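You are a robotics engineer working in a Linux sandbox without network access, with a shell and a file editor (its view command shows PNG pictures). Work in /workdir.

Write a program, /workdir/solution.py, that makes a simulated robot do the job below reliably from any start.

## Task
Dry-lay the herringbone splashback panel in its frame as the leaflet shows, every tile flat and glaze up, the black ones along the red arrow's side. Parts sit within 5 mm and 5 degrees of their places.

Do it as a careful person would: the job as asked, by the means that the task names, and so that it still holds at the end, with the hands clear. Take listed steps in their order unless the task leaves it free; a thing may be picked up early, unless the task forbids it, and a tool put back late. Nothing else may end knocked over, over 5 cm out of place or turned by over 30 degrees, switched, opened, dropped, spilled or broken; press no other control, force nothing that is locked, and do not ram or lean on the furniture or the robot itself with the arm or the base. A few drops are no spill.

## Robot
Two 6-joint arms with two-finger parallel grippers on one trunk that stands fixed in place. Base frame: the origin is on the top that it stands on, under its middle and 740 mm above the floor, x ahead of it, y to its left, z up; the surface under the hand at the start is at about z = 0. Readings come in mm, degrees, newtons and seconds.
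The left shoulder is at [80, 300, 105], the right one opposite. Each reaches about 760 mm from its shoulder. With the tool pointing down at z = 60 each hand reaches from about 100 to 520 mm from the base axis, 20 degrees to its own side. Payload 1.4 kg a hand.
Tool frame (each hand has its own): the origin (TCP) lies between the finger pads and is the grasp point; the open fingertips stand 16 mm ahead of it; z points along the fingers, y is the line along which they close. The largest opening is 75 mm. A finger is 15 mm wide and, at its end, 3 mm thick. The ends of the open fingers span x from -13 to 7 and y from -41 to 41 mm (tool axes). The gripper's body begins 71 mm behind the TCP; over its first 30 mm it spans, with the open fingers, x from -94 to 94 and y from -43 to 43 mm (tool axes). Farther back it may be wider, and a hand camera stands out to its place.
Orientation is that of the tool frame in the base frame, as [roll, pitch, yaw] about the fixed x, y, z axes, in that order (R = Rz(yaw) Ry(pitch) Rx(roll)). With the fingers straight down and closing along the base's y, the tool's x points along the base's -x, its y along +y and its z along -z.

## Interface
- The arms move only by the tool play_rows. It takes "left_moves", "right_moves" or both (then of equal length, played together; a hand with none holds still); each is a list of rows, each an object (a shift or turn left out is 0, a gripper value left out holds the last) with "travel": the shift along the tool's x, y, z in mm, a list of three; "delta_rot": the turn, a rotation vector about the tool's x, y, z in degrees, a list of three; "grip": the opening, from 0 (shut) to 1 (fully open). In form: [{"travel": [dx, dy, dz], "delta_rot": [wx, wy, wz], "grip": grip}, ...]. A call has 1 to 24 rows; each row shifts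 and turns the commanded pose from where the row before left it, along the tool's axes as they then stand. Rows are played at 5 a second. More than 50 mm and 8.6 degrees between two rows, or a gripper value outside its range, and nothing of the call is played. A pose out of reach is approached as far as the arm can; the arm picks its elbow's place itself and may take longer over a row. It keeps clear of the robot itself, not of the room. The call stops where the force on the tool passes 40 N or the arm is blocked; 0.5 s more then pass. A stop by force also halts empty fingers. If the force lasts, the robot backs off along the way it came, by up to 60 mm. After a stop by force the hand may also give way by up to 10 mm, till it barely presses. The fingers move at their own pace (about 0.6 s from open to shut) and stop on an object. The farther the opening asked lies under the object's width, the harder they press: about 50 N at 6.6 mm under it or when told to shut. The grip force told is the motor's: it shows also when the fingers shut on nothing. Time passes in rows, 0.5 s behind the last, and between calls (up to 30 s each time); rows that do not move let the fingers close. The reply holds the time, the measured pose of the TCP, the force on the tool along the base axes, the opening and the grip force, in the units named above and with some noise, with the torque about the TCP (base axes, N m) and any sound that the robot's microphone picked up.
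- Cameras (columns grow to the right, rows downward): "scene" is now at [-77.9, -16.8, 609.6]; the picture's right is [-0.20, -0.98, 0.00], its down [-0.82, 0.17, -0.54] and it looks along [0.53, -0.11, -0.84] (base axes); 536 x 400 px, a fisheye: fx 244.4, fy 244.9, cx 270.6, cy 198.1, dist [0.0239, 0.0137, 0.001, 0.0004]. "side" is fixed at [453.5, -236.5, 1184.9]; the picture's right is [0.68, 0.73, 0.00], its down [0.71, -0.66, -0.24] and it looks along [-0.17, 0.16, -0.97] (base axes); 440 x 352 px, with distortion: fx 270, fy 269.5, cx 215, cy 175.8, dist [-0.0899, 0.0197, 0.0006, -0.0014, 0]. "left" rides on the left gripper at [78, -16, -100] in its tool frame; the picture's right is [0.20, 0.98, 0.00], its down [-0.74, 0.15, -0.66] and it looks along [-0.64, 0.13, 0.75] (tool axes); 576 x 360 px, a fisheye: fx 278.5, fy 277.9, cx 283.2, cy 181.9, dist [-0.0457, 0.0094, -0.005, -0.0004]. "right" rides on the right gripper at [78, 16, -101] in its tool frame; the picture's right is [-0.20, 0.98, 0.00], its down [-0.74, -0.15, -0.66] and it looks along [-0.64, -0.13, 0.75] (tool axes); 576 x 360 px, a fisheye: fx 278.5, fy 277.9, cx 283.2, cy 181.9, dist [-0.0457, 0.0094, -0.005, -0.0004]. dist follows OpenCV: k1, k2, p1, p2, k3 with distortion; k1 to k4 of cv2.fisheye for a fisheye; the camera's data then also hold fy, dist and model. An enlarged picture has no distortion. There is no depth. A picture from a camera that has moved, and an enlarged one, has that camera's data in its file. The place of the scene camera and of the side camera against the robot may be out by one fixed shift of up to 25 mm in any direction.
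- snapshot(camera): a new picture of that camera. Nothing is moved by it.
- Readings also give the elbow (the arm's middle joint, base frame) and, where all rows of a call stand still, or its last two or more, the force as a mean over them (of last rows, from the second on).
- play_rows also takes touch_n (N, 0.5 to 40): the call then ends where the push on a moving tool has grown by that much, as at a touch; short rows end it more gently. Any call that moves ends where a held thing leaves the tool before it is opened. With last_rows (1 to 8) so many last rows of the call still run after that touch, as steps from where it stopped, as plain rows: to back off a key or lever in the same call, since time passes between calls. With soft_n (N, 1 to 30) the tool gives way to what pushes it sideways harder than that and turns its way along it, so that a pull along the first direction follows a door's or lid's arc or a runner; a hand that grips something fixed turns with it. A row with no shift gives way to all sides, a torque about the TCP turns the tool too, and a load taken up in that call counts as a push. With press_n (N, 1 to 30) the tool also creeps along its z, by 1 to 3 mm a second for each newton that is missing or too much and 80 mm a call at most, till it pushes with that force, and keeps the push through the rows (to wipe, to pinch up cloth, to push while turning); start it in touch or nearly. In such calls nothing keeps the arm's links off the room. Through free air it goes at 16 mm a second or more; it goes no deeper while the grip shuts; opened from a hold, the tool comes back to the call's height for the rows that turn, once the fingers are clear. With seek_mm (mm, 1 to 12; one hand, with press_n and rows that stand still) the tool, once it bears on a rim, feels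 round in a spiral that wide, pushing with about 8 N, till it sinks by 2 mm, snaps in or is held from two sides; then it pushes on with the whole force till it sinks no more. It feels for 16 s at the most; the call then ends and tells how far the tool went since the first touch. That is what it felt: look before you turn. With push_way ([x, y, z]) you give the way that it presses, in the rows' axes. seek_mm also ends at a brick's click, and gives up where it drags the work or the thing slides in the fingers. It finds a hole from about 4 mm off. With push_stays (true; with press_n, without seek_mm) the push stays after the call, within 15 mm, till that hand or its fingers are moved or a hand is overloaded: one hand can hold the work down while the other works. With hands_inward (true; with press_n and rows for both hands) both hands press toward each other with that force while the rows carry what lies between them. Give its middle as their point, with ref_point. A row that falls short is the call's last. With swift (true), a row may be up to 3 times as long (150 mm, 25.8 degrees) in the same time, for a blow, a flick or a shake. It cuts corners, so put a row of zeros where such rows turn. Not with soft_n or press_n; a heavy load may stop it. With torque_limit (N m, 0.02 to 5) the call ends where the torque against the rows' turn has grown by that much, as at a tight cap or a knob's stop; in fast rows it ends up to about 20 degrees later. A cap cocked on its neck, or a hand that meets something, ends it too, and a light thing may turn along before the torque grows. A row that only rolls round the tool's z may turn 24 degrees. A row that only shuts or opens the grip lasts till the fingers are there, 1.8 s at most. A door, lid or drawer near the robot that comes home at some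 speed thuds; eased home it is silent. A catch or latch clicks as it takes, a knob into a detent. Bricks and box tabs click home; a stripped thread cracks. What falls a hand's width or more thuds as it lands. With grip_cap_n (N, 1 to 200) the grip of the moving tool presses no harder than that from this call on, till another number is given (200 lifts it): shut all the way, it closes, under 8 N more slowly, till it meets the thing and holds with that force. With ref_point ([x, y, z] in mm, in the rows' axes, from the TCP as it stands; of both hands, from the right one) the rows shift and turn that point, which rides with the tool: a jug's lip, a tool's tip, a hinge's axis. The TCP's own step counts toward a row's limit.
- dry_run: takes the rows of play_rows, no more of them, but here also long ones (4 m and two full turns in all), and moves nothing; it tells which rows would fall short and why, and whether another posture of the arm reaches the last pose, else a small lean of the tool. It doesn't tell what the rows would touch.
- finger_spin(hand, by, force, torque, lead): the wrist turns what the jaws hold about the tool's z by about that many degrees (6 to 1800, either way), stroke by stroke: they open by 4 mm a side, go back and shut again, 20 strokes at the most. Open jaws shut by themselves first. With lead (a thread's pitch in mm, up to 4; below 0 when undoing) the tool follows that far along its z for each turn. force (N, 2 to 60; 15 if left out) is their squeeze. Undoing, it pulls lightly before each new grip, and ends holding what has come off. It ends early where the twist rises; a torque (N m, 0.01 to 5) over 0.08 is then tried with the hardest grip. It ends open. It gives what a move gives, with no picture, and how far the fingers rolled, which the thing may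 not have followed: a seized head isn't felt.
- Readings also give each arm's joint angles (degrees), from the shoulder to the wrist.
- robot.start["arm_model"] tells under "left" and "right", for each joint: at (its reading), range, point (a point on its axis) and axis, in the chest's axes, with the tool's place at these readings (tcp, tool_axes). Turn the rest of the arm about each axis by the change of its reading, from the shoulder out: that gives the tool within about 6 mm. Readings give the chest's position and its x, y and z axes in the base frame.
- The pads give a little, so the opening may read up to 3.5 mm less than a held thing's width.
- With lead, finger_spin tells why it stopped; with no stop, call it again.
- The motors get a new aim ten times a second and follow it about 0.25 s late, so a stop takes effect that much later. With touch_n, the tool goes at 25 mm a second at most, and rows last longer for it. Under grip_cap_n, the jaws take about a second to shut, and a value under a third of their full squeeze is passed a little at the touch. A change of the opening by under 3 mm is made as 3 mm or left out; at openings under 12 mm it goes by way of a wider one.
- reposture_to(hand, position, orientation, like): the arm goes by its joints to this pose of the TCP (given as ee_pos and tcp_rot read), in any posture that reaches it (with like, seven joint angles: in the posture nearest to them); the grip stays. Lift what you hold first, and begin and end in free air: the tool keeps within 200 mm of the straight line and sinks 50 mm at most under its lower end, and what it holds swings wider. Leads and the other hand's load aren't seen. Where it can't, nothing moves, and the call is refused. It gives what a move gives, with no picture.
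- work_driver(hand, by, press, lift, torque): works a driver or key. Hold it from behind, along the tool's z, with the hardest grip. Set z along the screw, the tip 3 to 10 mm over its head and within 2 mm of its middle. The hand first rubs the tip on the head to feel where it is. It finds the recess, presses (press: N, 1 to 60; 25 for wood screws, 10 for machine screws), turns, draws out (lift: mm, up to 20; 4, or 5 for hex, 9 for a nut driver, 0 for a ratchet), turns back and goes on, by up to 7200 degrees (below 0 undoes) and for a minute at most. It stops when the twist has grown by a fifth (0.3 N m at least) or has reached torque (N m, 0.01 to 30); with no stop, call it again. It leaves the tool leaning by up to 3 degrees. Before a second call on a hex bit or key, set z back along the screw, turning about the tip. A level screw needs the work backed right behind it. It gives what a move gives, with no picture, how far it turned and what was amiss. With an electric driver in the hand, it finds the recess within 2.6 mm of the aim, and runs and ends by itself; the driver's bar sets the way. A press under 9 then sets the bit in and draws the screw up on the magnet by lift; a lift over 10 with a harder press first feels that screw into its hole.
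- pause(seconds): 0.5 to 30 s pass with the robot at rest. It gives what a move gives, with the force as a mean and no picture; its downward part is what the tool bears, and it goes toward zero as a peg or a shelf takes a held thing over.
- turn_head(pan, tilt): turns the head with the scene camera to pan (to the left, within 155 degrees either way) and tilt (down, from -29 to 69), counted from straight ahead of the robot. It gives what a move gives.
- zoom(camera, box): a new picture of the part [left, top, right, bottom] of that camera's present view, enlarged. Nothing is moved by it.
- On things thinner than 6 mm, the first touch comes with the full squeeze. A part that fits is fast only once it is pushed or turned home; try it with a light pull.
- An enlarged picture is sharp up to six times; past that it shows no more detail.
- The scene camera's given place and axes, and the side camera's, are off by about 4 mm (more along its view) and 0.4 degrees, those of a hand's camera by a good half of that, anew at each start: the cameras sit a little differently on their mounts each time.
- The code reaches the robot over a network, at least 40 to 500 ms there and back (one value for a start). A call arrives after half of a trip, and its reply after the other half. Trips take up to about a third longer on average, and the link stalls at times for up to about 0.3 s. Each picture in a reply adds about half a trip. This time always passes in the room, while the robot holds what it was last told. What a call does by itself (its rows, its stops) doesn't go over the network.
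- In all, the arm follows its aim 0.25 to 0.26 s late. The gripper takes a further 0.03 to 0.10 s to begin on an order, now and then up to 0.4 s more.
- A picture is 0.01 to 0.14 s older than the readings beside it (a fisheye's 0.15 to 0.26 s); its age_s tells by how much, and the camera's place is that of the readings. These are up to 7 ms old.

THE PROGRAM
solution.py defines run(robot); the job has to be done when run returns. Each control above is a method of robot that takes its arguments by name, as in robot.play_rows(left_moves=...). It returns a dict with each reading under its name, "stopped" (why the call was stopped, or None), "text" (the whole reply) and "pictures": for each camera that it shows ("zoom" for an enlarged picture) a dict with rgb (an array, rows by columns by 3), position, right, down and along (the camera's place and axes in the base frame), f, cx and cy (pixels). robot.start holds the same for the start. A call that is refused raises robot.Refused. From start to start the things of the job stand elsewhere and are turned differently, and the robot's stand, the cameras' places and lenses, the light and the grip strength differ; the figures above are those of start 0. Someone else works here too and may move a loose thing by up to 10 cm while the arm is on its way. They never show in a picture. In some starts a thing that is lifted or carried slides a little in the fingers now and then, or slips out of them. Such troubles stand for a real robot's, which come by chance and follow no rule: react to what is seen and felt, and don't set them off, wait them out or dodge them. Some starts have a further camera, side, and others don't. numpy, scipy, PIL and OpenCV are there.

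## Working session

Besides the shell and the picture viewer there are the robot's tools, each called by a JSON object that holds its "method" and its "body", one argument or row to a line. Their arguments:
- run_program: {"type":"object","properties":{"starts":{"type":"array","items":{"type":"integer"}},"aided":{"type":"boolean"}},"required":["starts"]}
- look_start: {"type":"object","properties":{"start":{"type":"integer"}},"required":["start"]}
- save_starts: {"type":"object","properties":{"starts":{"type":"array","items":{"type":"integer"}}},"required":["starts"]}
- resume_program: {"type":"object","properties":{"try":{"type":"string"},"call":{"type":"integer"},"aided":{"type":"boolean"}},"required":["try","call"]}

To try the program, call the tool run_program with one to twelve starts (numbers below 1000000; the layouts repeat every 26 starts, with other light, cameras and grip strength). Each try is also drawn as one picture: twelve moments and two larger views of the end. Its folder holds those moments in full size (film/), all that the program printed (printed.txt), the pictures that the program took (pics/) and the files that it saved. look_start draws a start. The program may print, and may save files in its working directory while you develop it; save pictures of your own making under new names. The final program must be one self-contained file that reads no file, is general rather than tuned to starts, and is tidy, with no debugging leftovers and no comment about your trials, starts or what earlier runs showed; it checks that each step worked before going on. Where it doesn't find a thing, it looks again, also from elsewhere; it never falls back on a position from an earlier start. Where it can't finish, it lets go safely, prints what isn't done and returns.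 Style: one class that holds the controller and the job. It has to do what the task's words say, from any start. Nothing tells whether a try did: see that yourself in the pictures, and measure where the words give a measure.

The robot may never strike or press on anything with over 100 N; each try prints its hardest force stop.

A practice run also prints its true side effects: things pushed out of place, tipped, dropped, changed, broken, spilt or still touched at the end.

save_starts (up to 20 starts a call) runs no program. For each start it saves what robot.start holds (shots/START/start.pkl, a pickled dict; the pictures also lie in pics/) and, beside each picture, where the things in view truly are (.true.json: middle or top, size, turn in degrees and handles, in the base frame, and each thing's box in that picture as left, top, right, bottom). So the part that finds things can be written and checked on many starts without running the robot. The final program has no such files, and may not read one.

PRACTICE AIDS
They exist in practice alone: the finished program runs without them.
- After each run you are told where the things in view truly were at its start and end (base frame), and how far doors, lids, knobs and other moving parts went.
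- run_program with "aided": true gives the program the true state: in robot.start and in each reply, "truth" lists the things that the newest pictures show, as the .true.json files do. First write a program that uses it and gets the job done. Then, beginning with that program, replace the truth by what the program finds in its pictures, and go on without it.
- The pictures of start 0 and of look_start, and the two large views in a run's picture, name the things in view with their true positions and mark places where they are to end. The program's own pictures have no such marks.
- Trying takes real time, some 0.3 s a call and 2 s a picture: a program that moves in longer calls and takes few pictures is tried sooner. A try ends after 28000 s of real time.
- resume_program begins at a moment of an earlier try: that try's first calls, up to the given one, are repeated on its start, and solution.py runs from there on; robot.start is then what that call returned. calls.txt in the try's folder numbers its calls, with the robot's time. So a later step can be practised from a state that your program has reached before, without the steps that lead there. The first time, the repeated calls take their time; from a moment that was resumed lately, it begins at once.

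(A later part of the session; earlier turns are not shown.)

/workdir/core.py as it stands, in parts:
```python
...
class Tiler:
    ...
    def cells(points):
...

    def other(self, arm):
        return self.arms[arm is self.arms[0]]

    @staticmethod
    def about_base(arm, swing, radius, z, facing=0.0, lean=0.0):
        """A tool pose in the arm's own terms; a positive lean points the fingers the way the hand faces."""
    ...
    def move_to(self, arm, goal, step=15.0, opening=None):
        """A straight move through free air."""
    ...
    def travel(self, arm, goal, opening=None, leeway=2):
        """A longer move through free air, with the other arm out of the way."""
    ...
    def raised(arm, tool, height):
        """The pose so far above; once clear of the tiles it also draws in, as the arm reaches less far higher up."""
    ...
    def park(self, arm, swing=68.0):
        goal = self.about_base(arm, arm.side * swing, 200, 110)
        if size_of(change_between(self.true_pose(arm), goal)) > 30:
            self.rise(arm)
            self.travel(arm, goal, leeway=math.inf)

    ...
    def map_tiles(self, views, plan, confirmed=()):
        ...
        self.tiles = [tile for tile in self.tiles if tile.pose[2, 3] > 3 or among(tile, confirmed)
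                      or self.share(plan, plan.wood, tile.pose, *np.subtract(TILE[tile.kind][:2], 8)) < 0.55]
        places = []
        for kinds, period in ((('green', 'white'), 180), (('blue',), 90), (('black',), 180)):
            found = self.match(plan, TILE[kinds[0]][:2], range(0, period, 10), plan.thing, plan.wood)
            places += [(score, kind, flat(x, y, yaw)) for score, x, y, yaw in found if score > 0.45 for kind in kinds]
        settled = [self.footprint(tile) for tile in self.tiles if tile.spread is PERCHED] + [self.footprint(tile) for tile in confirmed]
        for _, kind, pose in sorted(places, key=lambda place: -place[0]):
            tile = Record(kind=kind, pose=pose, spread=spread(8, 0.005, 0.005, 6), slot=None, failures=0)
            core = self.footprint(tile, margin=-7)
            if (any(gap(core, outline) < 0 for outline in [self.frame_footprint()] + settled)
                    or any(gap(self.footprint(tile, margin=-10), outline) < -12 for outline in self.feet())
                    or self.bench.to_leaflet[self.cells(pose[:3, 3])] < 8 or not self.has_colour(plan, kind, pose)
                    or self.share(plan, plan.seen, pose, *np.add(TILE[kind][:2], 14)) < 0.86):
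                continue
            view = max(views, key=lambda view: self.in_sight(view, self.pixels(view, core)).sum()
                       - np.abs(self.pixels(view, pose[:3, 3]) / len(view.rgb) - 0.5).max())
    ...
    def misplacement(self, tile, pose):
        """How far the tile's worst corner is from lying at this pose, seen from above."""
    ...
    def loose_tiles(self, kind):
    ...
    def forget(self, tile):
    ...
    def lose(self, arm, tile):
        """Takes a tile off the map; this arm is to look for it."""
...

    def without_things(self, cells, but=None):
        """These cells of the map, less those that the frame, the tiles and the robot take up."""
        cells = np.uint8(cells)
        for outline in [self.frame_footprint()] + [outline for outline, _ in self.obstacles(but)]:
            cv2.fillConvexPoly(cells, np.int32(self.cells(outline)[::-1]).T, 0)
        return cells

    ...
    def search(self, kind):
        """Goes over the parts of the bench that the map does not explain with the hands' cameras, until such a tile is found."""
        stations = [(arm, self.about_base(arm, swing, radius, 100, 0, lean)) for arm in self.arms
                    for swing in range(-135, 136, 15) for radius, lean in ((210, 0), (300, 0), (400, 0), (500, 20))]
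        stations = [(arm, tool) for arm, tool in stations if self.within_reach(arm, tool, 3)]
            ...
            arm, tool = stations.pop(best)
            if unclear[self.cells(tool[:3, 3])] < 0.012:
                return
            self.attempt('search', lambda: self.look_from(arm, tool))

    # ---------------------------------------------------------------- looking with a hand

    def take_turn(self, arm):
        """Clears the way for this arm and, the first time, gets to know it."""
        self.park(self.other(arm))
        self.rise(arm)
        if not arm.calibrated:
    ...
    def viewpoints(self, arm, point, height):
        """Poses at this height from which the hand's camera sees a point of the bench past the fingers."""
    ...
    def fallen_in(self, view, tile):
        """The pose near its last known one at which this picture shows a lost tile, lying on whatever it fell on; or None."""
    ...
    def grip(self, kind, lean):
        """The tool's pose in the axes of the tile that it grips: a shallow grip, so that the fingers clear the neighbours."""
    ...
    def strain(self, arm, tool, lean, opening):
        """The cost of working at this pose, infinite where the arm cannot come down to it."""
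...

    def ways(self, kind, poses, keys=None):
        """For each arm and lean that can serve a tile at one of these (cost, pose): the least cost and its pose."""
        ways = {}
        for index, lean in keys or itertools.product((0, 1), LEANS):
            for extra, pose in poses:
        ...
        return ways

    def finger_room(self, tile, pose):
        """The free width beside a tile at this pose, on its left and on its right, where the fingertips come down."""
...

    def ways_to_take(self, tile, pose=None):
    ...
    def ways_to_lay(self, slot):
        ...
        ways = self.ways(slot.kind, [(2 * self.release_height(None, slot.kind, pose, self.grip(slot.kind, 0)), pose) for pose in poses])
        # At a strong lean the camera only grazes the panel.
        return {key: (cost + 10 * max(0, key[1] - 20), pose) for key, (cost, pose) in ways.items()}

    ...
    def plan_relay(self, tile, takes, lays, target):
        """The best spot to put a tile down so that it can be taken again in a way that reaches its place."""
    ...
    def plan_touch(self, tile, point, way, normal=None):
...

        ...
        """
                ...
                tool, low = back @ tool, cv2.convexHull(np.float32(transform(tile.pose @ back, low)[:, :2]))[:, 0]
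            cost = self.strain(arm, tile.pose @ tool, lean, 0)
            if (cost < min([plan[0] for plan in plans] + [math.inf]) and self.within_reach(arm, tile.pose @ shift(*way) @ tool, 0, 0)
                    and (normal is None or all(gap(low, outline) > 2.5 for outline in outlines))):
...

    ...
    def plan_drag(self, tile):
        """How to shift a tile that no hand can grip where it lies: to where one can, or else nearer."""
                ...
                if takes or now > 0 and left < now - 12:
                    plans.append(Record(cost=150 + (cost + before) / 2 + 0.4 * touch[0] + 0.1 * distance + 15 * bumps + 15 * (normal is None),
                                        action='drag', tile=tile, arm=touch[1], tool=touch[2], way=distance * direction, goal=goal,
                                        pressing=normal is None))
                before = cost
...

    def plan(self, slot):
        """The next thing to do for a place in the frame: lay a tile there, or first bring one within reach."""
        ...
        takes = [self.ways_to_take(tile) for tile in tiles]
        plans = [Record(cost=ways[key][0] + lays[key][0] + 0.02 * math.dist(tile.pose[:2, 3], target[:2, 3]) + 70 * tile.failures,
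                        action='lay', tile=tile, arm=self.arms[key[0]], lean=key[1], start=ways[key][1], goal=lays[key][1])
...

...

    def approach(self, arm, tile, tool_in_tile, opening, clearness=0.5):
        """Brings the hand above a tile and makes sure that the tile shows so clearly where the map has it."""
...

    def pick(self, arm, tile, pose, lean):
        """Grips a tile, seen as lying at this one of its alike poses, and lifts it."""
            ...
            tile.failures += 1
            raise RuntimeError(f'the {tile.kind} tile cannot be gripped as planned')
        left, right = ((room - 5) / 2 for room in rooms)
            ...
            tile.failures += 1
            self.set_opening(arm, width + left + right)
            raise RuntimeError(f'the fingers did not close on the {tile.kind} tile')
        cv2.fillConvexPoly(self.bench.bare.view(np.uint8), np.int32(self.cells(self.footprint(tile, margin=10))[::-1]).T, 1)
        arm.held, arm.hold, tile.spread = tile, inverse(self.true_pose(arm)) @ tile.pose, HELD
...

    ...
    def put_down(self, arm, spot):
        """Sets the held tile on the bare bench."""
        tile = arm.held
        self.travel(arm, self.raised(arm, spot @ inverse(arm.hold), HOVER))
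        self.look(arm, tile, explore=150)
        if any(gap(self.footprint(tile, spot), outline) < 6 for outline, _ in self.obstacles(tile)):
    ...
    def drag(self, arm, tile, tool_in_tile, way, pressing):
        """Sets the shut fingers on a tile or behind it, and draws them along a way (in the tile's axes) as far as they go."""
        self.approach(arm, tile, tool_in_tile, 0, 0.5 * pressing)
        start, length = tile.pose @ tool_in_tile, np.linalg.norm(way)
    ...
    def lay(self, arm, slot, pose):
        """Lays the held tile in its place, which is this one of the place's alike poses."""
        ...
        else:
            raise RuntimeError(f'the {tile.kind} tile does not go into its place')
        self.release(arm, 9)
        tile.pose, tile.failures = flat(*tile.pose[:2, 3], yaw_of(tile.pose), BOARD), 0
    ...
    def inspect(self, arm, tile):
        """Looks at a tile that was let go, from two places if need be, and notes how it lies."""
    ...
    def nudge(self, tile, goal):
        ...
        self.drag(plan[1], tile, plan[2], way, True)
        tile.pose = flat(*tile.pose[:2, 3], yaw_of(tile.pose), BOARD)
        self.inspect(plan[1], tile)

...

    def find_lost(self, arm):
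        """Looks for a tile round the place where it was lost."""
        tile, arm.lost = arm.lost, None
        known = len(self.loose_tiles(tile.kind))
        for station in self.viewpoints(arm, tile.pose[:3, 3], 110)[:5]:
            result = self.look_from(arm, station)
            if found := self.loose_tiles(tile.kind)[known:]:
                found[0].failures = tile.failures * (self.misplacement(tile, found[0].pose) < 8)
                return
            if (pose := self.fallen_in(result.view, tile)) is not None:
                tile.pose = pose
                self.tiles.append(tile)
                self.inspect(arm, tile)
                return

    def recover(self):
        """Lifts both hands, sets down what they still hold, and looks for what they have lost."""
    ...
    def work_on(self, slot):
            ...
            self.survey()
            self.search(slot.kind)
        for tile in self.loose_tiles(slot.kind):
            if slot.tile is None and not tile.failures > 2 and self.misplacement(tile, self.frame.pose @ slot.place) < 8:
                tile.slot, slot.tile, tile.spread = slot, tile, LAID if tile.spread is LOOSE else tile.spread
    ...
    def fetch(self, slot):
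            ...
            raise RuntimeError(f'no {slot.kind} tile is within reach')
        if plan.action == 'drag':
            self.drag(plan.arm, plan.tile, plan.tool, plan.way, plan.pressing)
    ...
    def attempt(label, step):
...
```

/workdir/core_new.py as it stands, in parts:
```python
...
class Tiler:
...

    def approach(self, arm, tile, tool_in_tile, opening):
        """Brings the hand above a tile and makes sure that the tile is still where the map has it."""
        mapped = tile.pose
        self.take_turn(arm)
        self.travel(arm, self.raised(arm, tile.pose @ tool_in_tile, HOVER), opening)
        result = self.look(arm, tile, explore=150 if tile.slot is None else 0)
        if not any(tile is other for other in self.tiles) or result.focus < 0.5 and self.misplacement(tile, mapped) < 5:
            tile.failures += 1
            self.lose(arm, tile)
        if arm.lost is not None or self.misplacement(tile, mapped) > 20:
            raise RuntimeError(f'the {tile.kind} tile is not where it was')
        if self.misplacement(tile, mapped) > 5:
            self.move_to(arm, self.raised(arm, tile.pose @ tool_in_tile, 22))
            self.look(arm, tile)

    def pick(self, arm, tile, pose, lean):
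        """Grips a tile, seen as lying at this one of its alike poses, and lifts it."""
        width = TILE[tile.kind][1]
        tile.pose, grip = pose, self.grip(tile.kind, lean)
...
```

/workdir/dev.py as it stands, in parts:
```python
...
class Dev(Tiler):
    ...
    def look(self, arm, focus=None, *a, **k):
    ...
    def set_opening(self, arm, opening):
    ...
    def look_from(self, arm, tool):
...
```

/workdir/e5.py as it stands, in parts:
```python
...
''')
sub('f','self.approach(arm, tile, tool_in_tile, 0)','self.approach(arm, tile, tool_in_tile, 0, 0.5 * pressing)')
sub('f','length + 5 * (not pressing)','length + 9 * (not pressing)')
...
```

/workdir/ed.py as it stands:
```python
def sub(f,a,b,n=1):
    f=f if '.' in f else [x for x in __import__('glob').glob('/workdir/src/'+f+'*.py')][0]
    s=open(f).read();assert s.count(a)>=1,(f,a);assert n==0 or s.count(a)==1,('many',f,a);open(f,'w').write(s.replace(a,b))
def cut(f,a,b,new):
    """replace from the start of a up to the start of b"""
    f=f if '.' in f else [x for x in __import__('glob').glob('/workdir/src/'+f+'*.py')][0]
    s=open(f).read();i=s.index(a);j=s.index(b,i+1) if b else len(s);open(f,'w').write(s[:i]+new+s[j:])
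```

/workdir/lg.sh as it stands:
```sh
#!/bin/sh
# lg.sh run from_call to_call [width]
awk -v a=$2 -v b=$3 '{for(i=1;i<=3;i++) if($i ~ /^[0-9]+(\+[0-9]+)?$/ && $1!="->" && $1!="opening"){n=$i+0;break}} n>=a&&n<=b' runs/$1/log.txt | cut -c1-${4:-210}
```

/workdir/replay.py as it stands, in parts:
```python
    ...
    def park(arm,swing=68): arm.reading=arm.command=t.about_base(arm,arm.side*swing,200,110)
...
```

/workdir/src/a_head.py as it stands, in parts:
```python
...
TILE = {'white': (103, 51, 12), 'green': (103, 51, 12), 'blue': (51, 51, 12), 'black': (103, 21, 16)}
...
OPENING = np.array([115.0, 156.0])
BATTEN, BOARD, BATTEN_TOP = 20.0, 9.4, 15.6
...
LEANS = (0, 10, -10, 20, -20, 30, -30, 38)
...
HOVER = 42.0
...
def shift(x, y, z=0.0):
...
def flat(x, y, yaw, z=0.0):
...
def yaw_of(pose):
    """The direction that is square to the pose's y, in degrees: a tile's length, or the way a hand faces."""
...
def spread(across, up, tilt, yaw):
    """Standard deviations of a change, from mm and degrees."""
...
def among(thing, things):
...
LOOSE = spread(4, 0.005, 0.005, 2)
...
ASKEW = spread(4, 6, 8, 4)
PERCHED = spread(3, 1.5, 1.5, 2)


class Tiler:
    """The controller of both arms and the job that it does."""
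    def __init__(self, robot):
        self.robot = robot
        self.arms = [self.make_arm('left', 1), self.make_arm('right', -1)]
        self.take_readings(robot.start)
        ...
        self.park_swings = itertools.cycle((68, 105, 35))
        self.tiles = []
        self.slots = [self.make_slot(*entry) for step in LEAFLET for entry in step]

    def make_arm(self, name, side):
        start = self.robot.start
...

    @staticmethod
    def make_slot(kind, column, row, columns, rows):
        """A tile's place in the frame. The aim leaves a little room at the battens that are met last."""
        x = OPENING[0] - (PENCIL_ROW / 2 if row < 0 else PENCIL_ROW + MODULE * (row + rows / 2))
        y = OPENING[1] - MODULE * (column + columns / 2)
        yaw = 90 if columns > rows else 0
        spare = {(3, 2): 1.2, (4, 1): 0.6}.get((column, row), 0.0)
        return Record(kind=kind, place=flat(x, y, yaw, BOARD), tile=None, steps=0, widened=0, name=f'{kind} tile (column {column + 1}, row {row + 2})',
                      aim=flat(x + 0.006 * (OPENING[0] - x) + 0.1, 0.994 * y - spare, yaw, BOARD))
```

```bash
cd /workdir && cat off.py; ./lg.sh 026_start24 0 60 200 | cut -c1-260 | head -40
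```

```text
"""offline access to saved fits"""
import pickle,numpy as np,cv2,importlib,math
import core
from core import *
from dbg import *
np.set_printoptions(precision=2,suppress=True,linewidth=200)
def fits(run):
    out={}
    with open(f'runs/{run}/fits.pkl','rb') as f:
        while True:
            try:r=pickle.load(f)
            except Exception:break
            out.setdefault(r[0],[]).append(r)
    return out
def load(run,rec,first=0):
    n,light,cov,things,a,camera,poses,truth=rec
    v=Record(**vars(light));im=cv2.imread(picof('runs/'+run,n-first))[:,:,::-1]
    v.rgb=Tiler.balanced(im.astype('f4'));v.covered=np.unpackbits(light.covered).reshape(im.shape[:2])
    t=Tiler.__new__(Tiler);t.arms=[Record(held=next((x for x in things if x.held),None))]
    return t,v,cov,things,camera,poses,truth
=== 2 t=2 black tile (column 1, row 1)
survey 2
-> frame (330.8,224.2,-0.0|-45.2) 14 blu(326.6,-168.8,-0.0|28.2) blu(351.2,-4.6,0.0|55.5) gre(552.4,184.9,0.0|38.1) whi(186.8,19.4,0.0|18.7) gre(509.1,377.8,-0.0|147.7) gre(523.2,514.8,0.0|148.9) whi(
search 11 black
-> frame (330.8,224.2,-0.0|-45.2) 14 blu(326.6,-168.8,-0.0|28.2) blu(351.2,-4.6,0.0|55.5) gre(552.4,184.9,0.0|38.1) whi(186.8,19.4,0.0|18.7) gre(509.1,377.8,-0.0|147.7) gre(523.2,514.8,0.0|148.9) whi(
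pick 11 left black(440.7,94.9,-0.0|70.5) (440.7,94.9,-0.0|70.5) 0
  calibrate 11 left
    look 17 l tr=1 d[10.0 -25.3 -2.6|1.0 0.6 4.6] sd[0.9 0.5 0.6] n=238/298
    look 19 l tr=1 d[2.4 -1.9 1.8|-0.9 0.1 0.2] sd[0.6 0.4 1.1] n=207/383
  look 21 l tr=0 d[-3.2 5.4 -0.5|1.4 1.0 1.4] sd[0.9 0.7 0.8] n=81/303 foc=0.00 (440.7,94.9,-0.0|70.5) moved[0.0 0.0 0.0|0.0 0.0 0.0] est-true [-1.3 -7.1 -0. ] -0.5
TROUBLE 21 the black tile is not where it was
=== 21 t=40 black tile (column 1, row 1)
find_lost 21 left
  look 23 l tr=0 d[-4.5 6.5 3.7|-0.2 0.1 0.7] sd[1.  1.2 1.2] n=131/337
  sup fra0.03 blu0.00 gre0.00 blu0.00 bla0.96
  fallen_in 23 namespace(rg black(440.7,94.9,-0.0|70.5)
  -> None
  look 25 l tr=1 d[-0.1 3.3 2.2|-0.5 -0.4 0.3] sd[0.6 0.7 0.5] n=252/427
  sup fra0.38 blu0.00 gre0.00 bla0.88
  fallen_in 25 namespace(rg black(440.7,94.9,-0.0|70.5)
  -> (450.8,76.4,7.6|65.1 t10.5)
  inspect 25 left black(450.8,76.4,7.6|65.1 t10.5)
    look 26 l tr=1 d[0.1 0.2 0.1|-0.1 0.1 0.0] sd[0.4 0.5 0.3] n=296/421 foc=0.91 (451.1,76.7,7.5|64.9 t10.5) moved[0.3 0.3 -0.1|-0.0 -0.0 -0.2] est-true [ 10.3 -24.5   7.4] -6.1
    look 28 l tr=1 d[-1.7 2.0 4.4|0.2 1.6 1.3] sd[1.  1.2 1.1] n=164/307 foc=0.93 (451.3,77.3,7.4|71.5 t10.5) moved[0.2 0.7 -0.1|1.0 0.7 6.5] est-true [ 10.6 -23.8   7.3] 0.5
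  -> 0
-> bla(455.4,75.7,-0.0|70.0) bla(451.3,77.3,7.4|71.5 t10.5)
drag 28 left black(451.3,77.3,7.4|71.5 t10.5) (-27.6,-25.1,18.2|-13.1) [-20.5  56.4   0. ] False
  look 30 l tr=1 d[-0.1 2.9 1.4|-0.0 0.6 1.6] sd[1.5 1.6 1.6] n=75/165 foc=0.96 (450.6,76.7,7.4|72.3 t10.4) moved[-0.7 -0.7 -0.0|0.3 0.1 0.9] est-true [  9.9 -24.5   7.3] 1.3
  settle 31+1 ok=1 miss[-1.9 -0.1 -1.6|0.1 0.4 0.2] lead[-0.3 -0.4 -2.8]
  settle 32+1 ok=1 miss[-0.1 0.3 -0.9|0.1 0.3 0.3] lead[-0.3 -0.3 -3.9]
=== 48 t=82 black tile (column 1, row 1)
find_lost 50 left
  look 52 l tr=1 d[-15.1 14.2 -0.4|-0.2 -0.2 -1.0] sd[0.4 0.4 0.3] n=224/332
  sup fra0.84 blu0.25 gre0.00 blu1.00 bla0.00
  fallen_in 52 namespace(rg black(410.0,78.3,13.5|30.9 t10.4)
  -> None
  look 54 l tr=1 d[-2.1 5.6 0.1|-0.0 -0.1 -0.0] sd[0.2 0.3 0.3] n=387/422
  sup fra0.99 blu1.00 gre0.00 whi0.00 bla1.00
  fallen_in 54 namespace(rg black(410.0,78.3,13.5|30.9 t10.4)
  -> None
```

```bash
cd /workdir && python tile.py 2 0.9 runs/026_start24/L0017.jpg runs/026_start24/L0019.jpg runs/026_start24/L0021.jpg runs/026_start24/L0054.jpg; for r in runs/02[0-6]_*; do echo $r $(grep -A3 'calibrate' $r/log.txt | grep look | sed 's/sd\[[^]]*\]//' | awk '{$1="";print}' | cut -c1-70| head -5 | tr '\n' ';'); done | cut -c1-420
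```

```text
runs/020_start1 23 l tr=1 d[-10.0 -7.8 -1.1|-1.4 -1.1 -0.4] n=281/281; 25 l tr=1 d[0.1 -0.1 -0.1|-0.3 -0.1 0.2] n=239/240; 28 l tr=1 d[-6.3 1.4 1.9|0.1 -0.8 -0.2] n=56/56;
runs/020_start2 18 l tr=1 d[14.4 -8.9 0.1|0.1 -2.6 0.4] n=318/334; 20 l tr=1 d[1.1 1.6 -1.1|0.6 -0.4 -0.2] n=289/289; 23 l tr=0 d[0.0 0.0 0.0|0.0 0.0 0.0] n=0/0; 37 r tr=1 d[11.8 -6.5 -1.4|-0.4 -0.8 -0.9] n=340/361; 39 r tr=1 d[3.0 0.9 1.7|0.4 -0.0 -0.1] n=269/270;
runs/020_start3 18 r tr=1 d[25.5 -1.5 -2.0|-1.7 -0.1 2.4] n=265/279; 20 r tr=1 d[-0.4 -0.0 -0.1|-0.2 -0.0 0.1] n=249/257; 23 r tr=0 d[0.0 0.0 0.0|0.0 0.0 0.0] n=0/0; 34 l tr=1 d[14.7 -12.0 -5.9|-2.2 -0.5 -1.5] n=311/318; 36 l tr=1 d[0.3 0.9 -0.3|-0.1 -0.1 0.2] n=244/262;
runs/020_start4 20 r tr=1 d[9.8 -9.0 -0.4|0.9 1.1 -4.8] n=267/299; 22 r tr=1 d[3.8 -1.1 1.5|0.5 -0.6 -0.4] n=188/188; 24 r tr=1 d[0.9 0.8 0.3|0.2 -0.2 0.2] n=32/32; 46 l tr=0 d[-2.1 -7.1 -0.2|-0.8 0.3 1.2] n=4/9; 49 r tr=1 d[-1.6 -1.6 -0.0|0.2 -0.5 -0.2] n=229/233;
runs/021_start1 566 r tr=1 d[-9.3 1.1 -1.0|1.3 -1.6 0.1] n=165/208; 568 r tr=1 d[-1.8 -0.3 -0.3|-0.2 -0.5 -0.2] n=102/129; 570 r tr=1 d[-0.4 0.6 1.5|-0.3 -0.2 -0.1] n=83/83 foc=1.00 (365.5,-20;
runs/022_start1
runs/023_start1 19 l tr=1 d[-6.8 1.0 -0.2|-0.3 -2.2 -0.0] n=340/341; 21 l tr=1 d[-0.4 -4.2 -1.6|0.3 -0.4 -0.2] n=352/352; 24 l tr=1 d[-1.6 -0.5 1.5|-0.1 -0.3 -0.4] n=56/56;
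runs/024_start24 17 l tr=1 d[8.2 -24.8 -2.5|1.1 0.2 4.4] n=262/321; 19 l tr=1 d[4.1 -2.0 1.9|-1.1 0.3 0.4] n=207/385; 21 l tr=1 d[-16.8 17.5 2.9|-0.8 0.4 -0.2] n=284/284; 31 r tr=1 d[3.1 -12.8 -1.8|-1.7 0.2 0.6] n=217/361; 33 r tr=1 d[-0.5 0.6 0.9|0.0 -0.2 -0.3] n=132/276;
runs/024_start25 17 l tr=1 d[-0.1 -5.0 -0.3|-0.7 -2.6 1.9] n=292/293; 19 l tr=1 d[-1.3 1.1 0.6|0.2 -0.4 0.2] n=278/298; 21 l tr=1 d[-0.3 0.0 1.2|-0.4 0.1 0.0] n=101/101; 29 r tr=1 d[4.6 -1.6 -0.9|-1.5 -0.4 -0.5] n=317/318; 31 r tr=1 d[-0.8 -1.7 -1.0|-0.8 -0.4 -0.1] n=268/270;
runs/025_start12 19 l tr=1 d[-10.1 -18.3 -2.8|-3.1 -1.5 6.0] n=244/264; 21 l tr=1 d[-0.1 -0.4 1.5|-0.3 -0.5 0.0] n=294/295; 23 l tr=0 d[9.5 -3.1 13.6|-0.5 -5.3 -1.2] n=39/89;
runs/025_start24 17 l tr=1 d[-6.1 -7.5 -2.7|0.4 1.1 4.5] n=276/295; 19 l tr=1 d[0.6 -0.4 4.1|0.0 -0.2 0.3] n=360/378; 21 l tr=1 d[1.0 0.3 0.2|-0.9 0.1 -0.1] n=252/252; 31 r tr=1 d[3.7 -13.1 -2.0|-1.8 0.2 0.6] n=324/360; 33 r tr=1 d[-1.0 1.3 1.2|0.1 -0.1 0.2] n=264/264;
runs/025_start25 17 l tr=1 d[-1.2 -5.8 -0.3|-0.8 -2.6 2.0] n=289/290; 19 l tr=1 d[-0.4 0.7 0.7|0.1 -0.3 0.4] n=274/297; 21 l tr=1 d[-0.5 -0.9 2.1|-0.4 0.1 -0.1] n=100/100; 29 r tr=1 d[3.7 -2.3 -0.8|-1.5 -0.5 -0.4] n=318/319; 31 r tr=1 d[0.2 -2.5 -1.2|-0.8 -0.2 -0.2] n=268/270;
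runs/026_start0 18 l tr=1 d[2.3 9.3 1.0|0.3 -2.4 2.6] n=248/254; 20 l tr=1 d[-1.5 -1.2 -0.8|0.0 -0.2 0.1] n=347/381; 22 l tr=1 d[0.3 0.8 1.0|-0.0 -0.2 0.1] n=231/234 foc=1.00 (334.0,264.; 50 r tr=1 d[5.2 12.4 1.5|-3.8 2.6 0.2] n=335/336; 52 r tr=1 d[-2.1 -0.4 0.5|-0.6 -0.0 0.1] n=274/285;
runs/026_start12 19 r tr=1 d[-0.5 -4.8 1.2|1.4 0.3 0.5] n=225/226; 21 r tr=1 d[1.3 -2.2 -2.5|-1.2 -0.5 -0.2] n=218/226; 23 r tr=1 d[-1.5 -1.0 0.5|0.8 -0.2 0.1] n=125/135 foc=1.00 (502.0,-49; 109 l tr=1 d[-5.9 -15.7 -1.8|-2.9 -2.4 5.8] n=302/305; 111 l tr=1 d[-0.9 -1.3 -0.9|-0.2 -0.3 0.5] n=207/231;
runs/026_start16 16 l tr=1 d[17.1 11.2 -2.8|2.5 -0.4 0.3] n=297/315; 18 l tr=1 d[-0.3 0.3 -0.6|0.2 -0.1 -0.0] n=282/283; 20 l tr=1 d[-3.0 0.6 0.6|-0.2 0.2 -0.2] n=164/169 foc=0.91 (304.4,-44; 129 r tr=1 d[13.7 3.0 -3.7|-1.5 0.4 -1.5] n=337/380; 131 r tr=1 d[0.7 -0.8 -0.3|-0.0 0.0 -0.1] n=236/243;
runs/026_start20 16 l tr=1 d[-9.8 6.4 0.5|-0.2 -0.9 -0.5] n=244/248; 18 l tr=1 d[-0.1 -0.3 -0.5|-0.3 -0.4 -0.2] n=277/282; 20 l tr=1 d[-0.9 1.8 -0.4|0.4 0.1 -0.0] n=206/225 foc=1.00 (507.4,140; 92 r tr=1 d[-7.0 2.9 0.3|-0.9 1.5 -0.3] n=269/271; 94 r tr=1 d[-0.7 -1.3 -1.7|-0.4 0.2 0.1] n=363/367;
runs/026_start22 19 l tr=1 d[6.9 -13.4 -2.2|0.3 -2.2 2.0] n=327/327; 21 l tr=1 d[-0.1 -3.0 2.5|-0.3 -0.3 0.0] n=281/282; 23 l tr=1 d[-1.0 -1.2 1.4|0.2 -0.1 0.1] n=229/229 foc=1.00 (440.8,143;
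runs/026_start23 19 l tr=1 d[-6.9 -4.1 -1.2|1.1 -2.2 1.8] n=318/319; 21 l tr=1 d[5.2 -1.1 2.2|-0.4 -0.6 0.3] n=181/181; 23 l tr=1 d[-1.1 2.0 1.5|0.2 0.3 0.2] n=182/199 foc=1.00 (507.6,313.8; 60 r tr=1 d[-4.4 -0.2 -5.4|-1.6 -3.1 1.0] n=278/302; 62 r tr=1 d[0.8 1.2 2.2|-0.1 -0.3 -0.0] n=368/383;
runs/026_start24 17 l tr=1 d[10.0 -25.3 -2.6|1.0 0.6 4.6] n=238/298; 19 l tr=1 d[2.4 -1.9 1.8|-0.9 0.1 0.2] n=207/383; 21 l tr=0 d[-3.2 5.4 -0.5|1.4 1.0 1.4] n=81/303 foc=0.00 (440.7,94.9,;
runs/026_start25 16 r tr=1 d[4.4 -2.6 -1.2|-1.5 -0.4 -0.5] n=321/323; 18 r tr=1 d[-1.2 -2.2 -0.9|-0.8 -0.3 -0.0] n=267/268; 20 r tr=1 d[-0.2 3.0 2.7|0.3 -0.1 -0.0] n=199/203 foc=1.00 (515.5,-22; 375 l tr=1 d[-2.0 -10.0 -1.6|-1.2 -2.5 1.9] n=157/246; 377 l tr=1 d[-1.9 3.9 1.8|0.0 0.3 0.3] n=138/161;
runs/026_start3 17 l tr=1 d[14.7 -11.8 -6.2|-2.2 -0.4 -1.6] n=318/323; 19 l tr=1 d[0.4 0.7 0.3|-0.1 -0.2 0.2] n=246/264; 21 l tr=1 d[2.1 0.9 4.1|-1.4 -0.7 0.0] n=141/141 foc=1.00 (418.1,186.; 48 r tr=1 d[23.4 -2.1 -1.4|-1.3 0.4 2.5] n=322/323; 50 r tr=1 d[1.2 0.2 -1.8|-0.9 0.1 0.0] n=289/291;
```

View /workdir/pics/z.png

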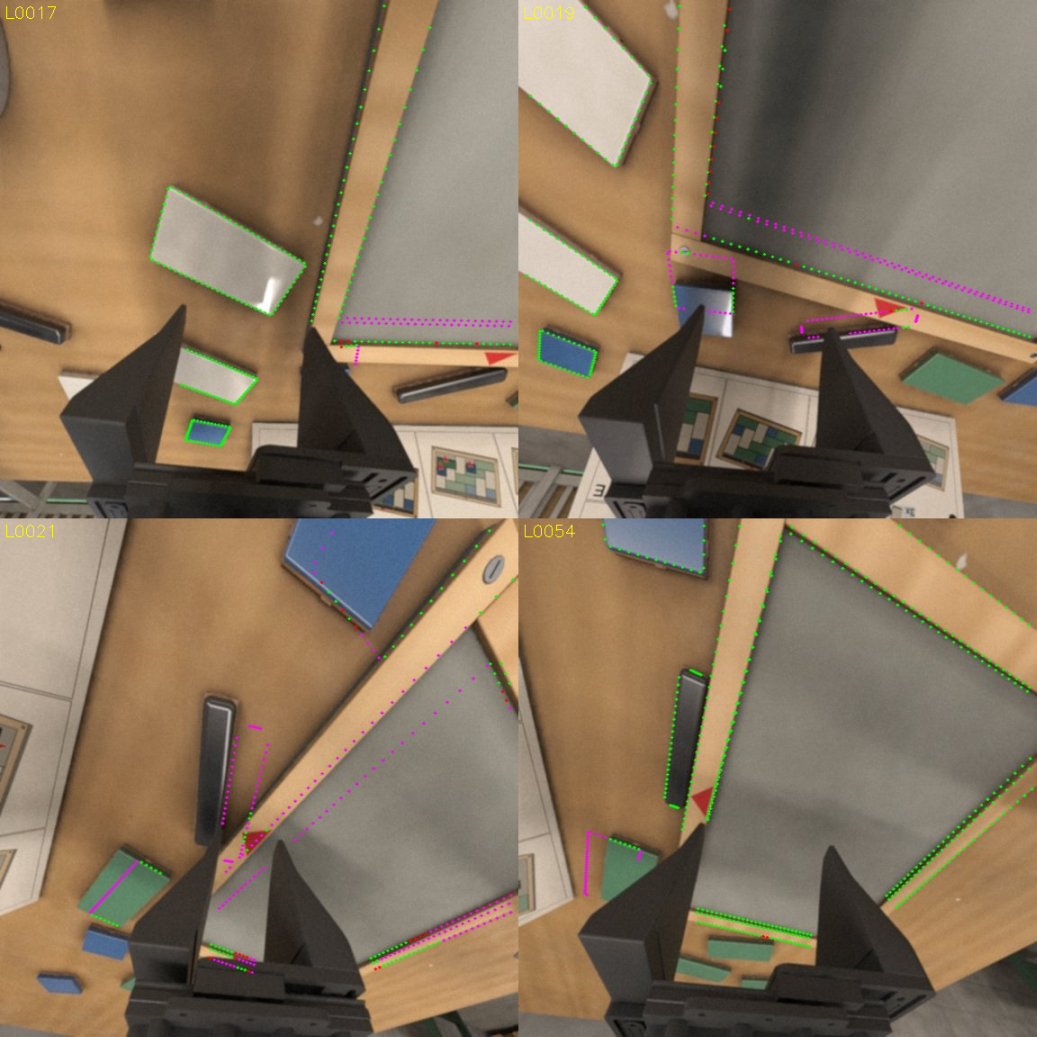

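```bash
cd /workdir && python - <<'E'
from ed import *
# --- setbacks instead of failure counters
sub('a',"        self.tiles = []\n","        self.tiles = []\n        self.setbacks = []\n")
sub('a',"steps=0, widened=0, name=f'{kind} tile (column {column + 1}, row {row + 2})',\n                      aim=","steps=0, widened=0, nudges=0,\n                      name=f'{kind} tile (column {column + 1}, row {row + 2})',\n                      aim=")
sub('d',"slot=None, failures=0)","slot=None)")
cut('e',"    def ways(self, kind, poses, keys=None):","    def finger_room(",'''    def reluctance(self, pose, key):
        """The cost of trying again at a place where a step has failed, the more so with the same arm and lean."""
        return sum(30 + 60 * (key == failed) for place, failed in self.setbacks if math.dist(place[:2, 3], pose[:2, 3]) < 15)

    def ways(self, kind, poses, keys=None):
        """For each arm and lean that can serve a tile at one of these (cost, pose): the least cost and its pose."""
        ways = {}
        for key in keys or itertools.product(self.arms, LEANS):
            arm, lean = self.arms[key[0]], key[1]
            for extra, pose in poses:
                if math.dist(pose[:2, 3], arm.base[:2]) < 660:
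                    cost = extra + self.strain(arm, pose @ self.grip(kind, lean), lean, TILE[kind][1] + 12) + self.reluctance(pose, key)
                    if cost < ways.get(key, (math.inf,))[0]:
                        ways[key] = cost, pose
        return ways

'''.replace("itertools.product(self.arms, LEANS)","itertools.product((0, 1), LEANS)"))
sub('e',"""        # At a strong lean the camera only grazes the panel.
        return {key: (cost + 10 * max(0, key[1] - 20), pose) for key, (cost, pose) in ways.items()}""",
"""        # At a strong lean the camera only grazes the panel.
        return {key: (cost + 10 * max(0, key[1] - 20) - self.reluctance(pose, None), pose) for key, (cost, pose) in ways.items()}""")
sub('e',"            cost = self.strain(arm, tile.pose @ tool, lean, 0)\n","            cost = self.strain(arm, tile.pose @ tool, lean, 0)\n")
cut('e',"        plans = [Record(cost=ways[key][0] + lays[key][0] + 0.02","\x00" if False else None,'''        plans = [Record(cost=ways[key][0] + lays[key][0] + 0.02 * math.dist(tile.pose[:2, 3], target[:2, 3]),
                        action='lay', tile=tile, key=key, start=ways[key][1], goal=lays[key][1])
                 for tile, ways in zip(tiles, takes) for key in ways if key in lays]
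        easiest = [min([cost for cost, _ in ways.values()] + [999]) for ways in takes]
        for least, tile, ways in sorted(zip(easiest, tiles, takes), key=lambda entry: entry[0]):
            if any(plan.cost < (100 if plan.action == 'lay' else 300) for plan in plans):
                break
            if ways and (relay := self.plan_relay(tile, ways, lays, target)) is not None:
                cost, key, goal = relay
                plans.append(Record(cost=cost + 60, action='relay', tile=tile, key=key, start=ways[key][1], goal=goal))
            if least > 110 and (drag := self.plan_drag(tile)) is not None:
                plans.append(drag)
        return min(plans, key=lambda plan: plan.cost, default=None)
''')
sub('e',"action='drag', tile=tile, arm=touch[1], tool=touch[2], way=distance * direction, goal=goal,\n                                        pressing=normal is None))",
        "action='drag', tile=tile, key=(self.arms.index(touch[1]), 'drag'), tool=touch[2],\n                                        way=distance * direction, goal=goal, pressing=normal is None))")
E
grep -n "failures\|arms.index\|self.other(" src/*.py | cut -c1-170
```

```text
src/b_motion.py:81:        foot, other = arm.base * [1, 1, 0], self.other(arm).base
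src/d_map.py:172:        self.park(self.other(arm))
src/e_plan.py:83:        bases = [self.arms[index].base[:2] for index in {key[0] for key in lays}]
src/e_plan.py:174:                                        action='drag', tile=tile, key=(self.arms.index(touch[1]), 'drag'), tool=touch[2],
src/f_job.py:11:            tile.failures += 1
src/f_job.py:26:            tile.failures += 1
src/f_job.py:43:            tile.failures += 1
src/f_job.py:47:            tile.failures += 1
src/f_job.py:192:        tile.pose, tile.failures = flat(*tile.pose[:2, 3], yaw_of(tile.pose), BOARD), 0
src/f_job.py:238:        tile.failures += 1
src/f_job.py:239:        if (self.misplacement(tile, goal) > 16 or tile.spread is PERCHED and tile.failures > 2) and self.ways_to_take(tile):
src/f_job.py:240:            slot.tile, tile.slot, tile.failures, tile.spread = None, None, 0, tile.spread if tile.spread is PERCHED else LOOSE
src/f_job.py:269:                found[0].failures = tile.failures * (self.misplacement(tile, found[0].pose) < 8)
src/f_job.py:283:                tile.failures += 1
src/f_job.py:306:            if slot.tile is None and not tile.failures > 2 and self.misplacement(tile, self.frame.pose @ slot.place) < 8:
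```

```bash
cd /workdir && python - <<'E'
from ed import *
sub('a',"self.arms = [self.make_arm('left', 1), self.make_arm('right', -1)]","self.arms = [self.make_arm('left', 0), self.make_arm('right', 1)]")
cut('a',"    def make_arm(self, name, side):","    @staticmethod\n    def make_slot",'''    def make_arm(self, name, index):
        start = self.robot.start
        base = np.array(start['chest position'], float)
        base[:2] += start['arm_model'][name]['point'][0][:2]
        return Record(name=name, index=index, base=base, reading=None, command=None, width=None, held=None, hold=None, grasp=None,
                      lost=None, error=np.zeros(19), doubt=ARM_DOUBT.copy(), backdrop=0.0, calibrated=False)

''')
sub('a',"PERCHED = spread(3, 1.5, 1.5, 2)\n","""PERCHED = spread(3, 1.5, 1.5, 2)
# The parts of an arm's error: six joint offsets, four sags, the base's shift, and what is left at the present pose.
ARM_DOUBT = np.diag(np.r_[np.radians([1, 1, 1, 2.5, 2.5, 2.5, 0.7, 0.7, 0.7, 0.7]), 14, 14, 1.5, spread(2, 1.5, 0.9, 0.9)] ** 2)
""")
sub('b',"""    def other(self, arm):
        return self.arms[arm is self.arms[0]]

""","")
sub('b',"self.other(arm).base","self.arms[1 - arm.index].base")
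sub('d',"self.park(self.other(arm))","self.park(self.arms[1 - arm.index])")
sub('b',"goal = self.about_base(arm, arm.side * swing, 200, 110)","goal = self.about_base(arm, math.copysign(swing, arm.base[1]), 200, 110)")
sub('e',"""                    plans.append(Record(cost=150 + (cost + before) / 2 + 0.4 * touch[0] + 0.1 * distance + 15 * bumps + 15 * (normal is None),
                                        action='drag', tile=tile, key=(self.arms.index(touch[1]), 'drag'), tool=touch[2],
                                        way=distance * direction, goal=goal, pressing=normal is None))""",
"""                    key = touch[1].index, angle, normal is None
                    effort = 0.4 * touch[0] + 0.1 * distance + 15 * bumps + 15 * (normal is None) + self.reluctance(tile.pose, key)
                    plans.append(Record(cost=150 + (cost + before) / 2 + effort, action='drag', tile=tile, key=key, tool=touch[2],
                                        way=distance * direction, goal=goal, pressing=normal is None))""")
# --- job
cut('f',"    def approach(self","    def pick(self",'''    def approach(self, arm, tile, tool_in_tile, opening):
        """Brings the hand above a tile and makes sure that the tile is where the map has it; shut fingers may hide it."""
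        mapped, count = tile.pose, len(self.tiles)
        self.take_turn(arm)
        self.travel(arm, self.raised(arm, tile.pose @ tool_in_tile, HOVER), opening)
        result = self.look(arm, tile, explore=150 if tile.slot is None else 0)
        there = result.focus > 0.5 or result.focus_support > 0.7 if opening else result.focus_support > 0.35 or result.focus_hidden
        if not among(tile, self.tiles) or not there and self.misplacement(tile, mapped) < 5:
            self.forget(tile)
            if len(self.tiles) < count:
                arm.lost = tile
        if not among(tile, self.tiles) or self.misplacement(tile, mapped) > 20:
            raise RuntimeError(f'the {tile.kind} tile is not where it was')
        if self.misplacement(tile, mapped) > 5:
            self.move_to(arm, self.raised(arm, tile.pose @ tool_in_tile, 22))
            self.look(arm, tile)

''')
sub('f',"""            tile.failures += 1
            raise RuntimeError(f'the {tile.kind} tile cannot""","""            raise RuntimeError(f'the {tile.kind} tile cannot""")
sub('f',"""            tile.failures += 1
            raise RuntimeError(f'the fingers did not get down""","""            if tile.spread is PERCHED:
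                self.lose(arm, tile)
            raise RuntimeError(f'the fingers did not get down""")
sub('f',"""            tile.failures += 1
            self.set_opening(arm, width + left + right)
""","""            self.set_opening(arm, width + left + right)
            self.lose(arm, tile)
""")
sub('f',"self.approach(arm, tile, tool_in_tile, 0, 0.5 * pressing)","self.approach(arm, tile, tool_in_tile, 0)")
sub('f',"""        else:
            raise RuntimeError(f'the {tile.kind} tile does not go into its place')""","""        else:
            arm.lost = self.stray(slot.kind, pose)
            raise RuntimeError(f'the {tile.kind} tile does not go into its place')""")
sub('f',"""        tile.pose, tile.failures = flat(*tile.pose[:2, 3], yaw_of(tile.pose), BOARD), 0
        tile.slot, slot.tile = slot, tile""","""        tile.pose = flat(*tile.pose[:2, 3], yaw_of(tile.pose), BOARD)
        tile.slot, slot.tile, slot.nudges = slot, tile, 0""")
sub('f',"""        tile.failures += 1
        if (self.misplacement(tile, goal) > 16 or tile.spread is PERCHED and tile.failures > 2) and self.ways_to_take(tile):
            slot.tile, tile.slot, tile.failures, tile.spread = None, None, 0, tile.spread if tile.spread is PERCHED else LOOSE
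""","""        slot.nudges += 1
        if (self.misplacement(tile, goal) > 16 or slot.nudges > (2 if tile.spread is PERCHED else 4)) and self.ways_to_take(tile):
            slot.tile, tile.slot, tile.spread = None, None, PERCHED if tile.spread is PERCHED else LOOSE
""")
cut('f',"    def find_lost(self, arm):","    def recover(self):",'''    def find_lost(self, arm):
        """Looks for a tile round the place where it was lost."""
        tile, arm.lost = arm.lost, None
        known = len(self.loose_tiles(tile.kind))
        for station in self.viewpoints(arm, tile.pose[:3, 3], 110)[:5]:
            result = self.look_from(arm, station)
            if any(math.dist(found.pose[:2, 3], tile.pose[:2, 3]) < 150 for found in self.loose_tiles(tile.kind)[known:]):
                return
            if not result.doubtful and (pose := self.fallen_in(result.view, tile)) is not None:
                tile.pose = pose
                self.tiles.append(tile)
                self.inspect(arm, tile)
                return

''')
sub('f',"""                tile = arm.held
                tile.failures += 1
""","""                tile = arm.held
""")
sub('f',"""            self.search(slot.kind)
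        for tile in self.loose_tiles(slot.kind):
            if slot.tile is None and not tile.failures > 2 and self""","""            self.search(slot.kind)
        for tile in self.loose_tiles(slot.kind):
            if slot.tile is None and slot.nudges < 3 and self""")
cut('f',"        if plan.action == 'drag':","    @staticmethod\n    def attempt",'''        # A step counts as a setback until it has worked; a drag that has worked leaves its setback behind.
        arm = self.arms[plan.key[0]]
        self.setbacks.append((plan.tile.pose, plan.key))
        if plan.action == 'drag':
            self.drag(arm, plan.tile, plan.tool, plan.way, plan.pressing)
            self.lose(arm, plan.tile)
            return
        self.pick(arm, plan.tile, plan.start, plan.key[1])
        self.setbacks[-1] = plan.goal, plan.key
        if plan.action == 'relay':
            self.put_down(arm, plan.goal)
        else:
            self.lay(arm, slot, plan.goal)
        self.setbacks.pop()

''')
sub('d',"""    def without_things(self""","""    @staticmethod
    def stray(kind, pose):
        \"\"\"A tile that is not on the map, but may lie about here.\"\"\"
        return Record(kind=kind, pose=pose, spread=LOOSE, slot=None)

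    def without_things(self""")
sub('d',"""            if unclear[self.cells(tool[:3, 3])] < 0.012:
                return
            self.attempt('search', lambda: self.look_from(arm, tool))
""","""            if unclear[self.cells(tool[:3, 3])] < 0.012:
                break
            self.attempt('search', lambda: self.look_from(arm, tool))
        for side in (1, -1):
            if not self.loose_tiles(kind):
                half = self.frame.pose @ shift(0, side * OPENING[1] / 2)
                arm = min(self.arms, key=lambda arm: math.dist(arm.base[:2], half[:2, 3]))
                arm.lost = self.stray(kind, half)
                self.find_lost(arm)
""")
sub('d',"""        \"\"\"Goes over the parts of the bench that the map does not explain with the hands' cameras, until such a tile is found.\"\"\"""",
"""        \"\"\"Looks for such a tile with the hands: on the parts of the bench that the map does not explain, and then in the frame.\"\"\"""")
E
grep -n "\.side" src/*.py dev.py replay.py | cut -c1-150
```

```text
src/d_map.py:99:            if result.support[0] < 0.6 or result.sides[0] < (3 if kind == 'black' else 4):
src/d_map.py:256:            self.explore(view, explore, [thing for thing, support, sides in zip(things, result.support, result.sides)
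replay.py:13:    def park(arm,swing=68): arm.reading=arm.command=t.about_base(arm,arm.side*swing,200,110)
```

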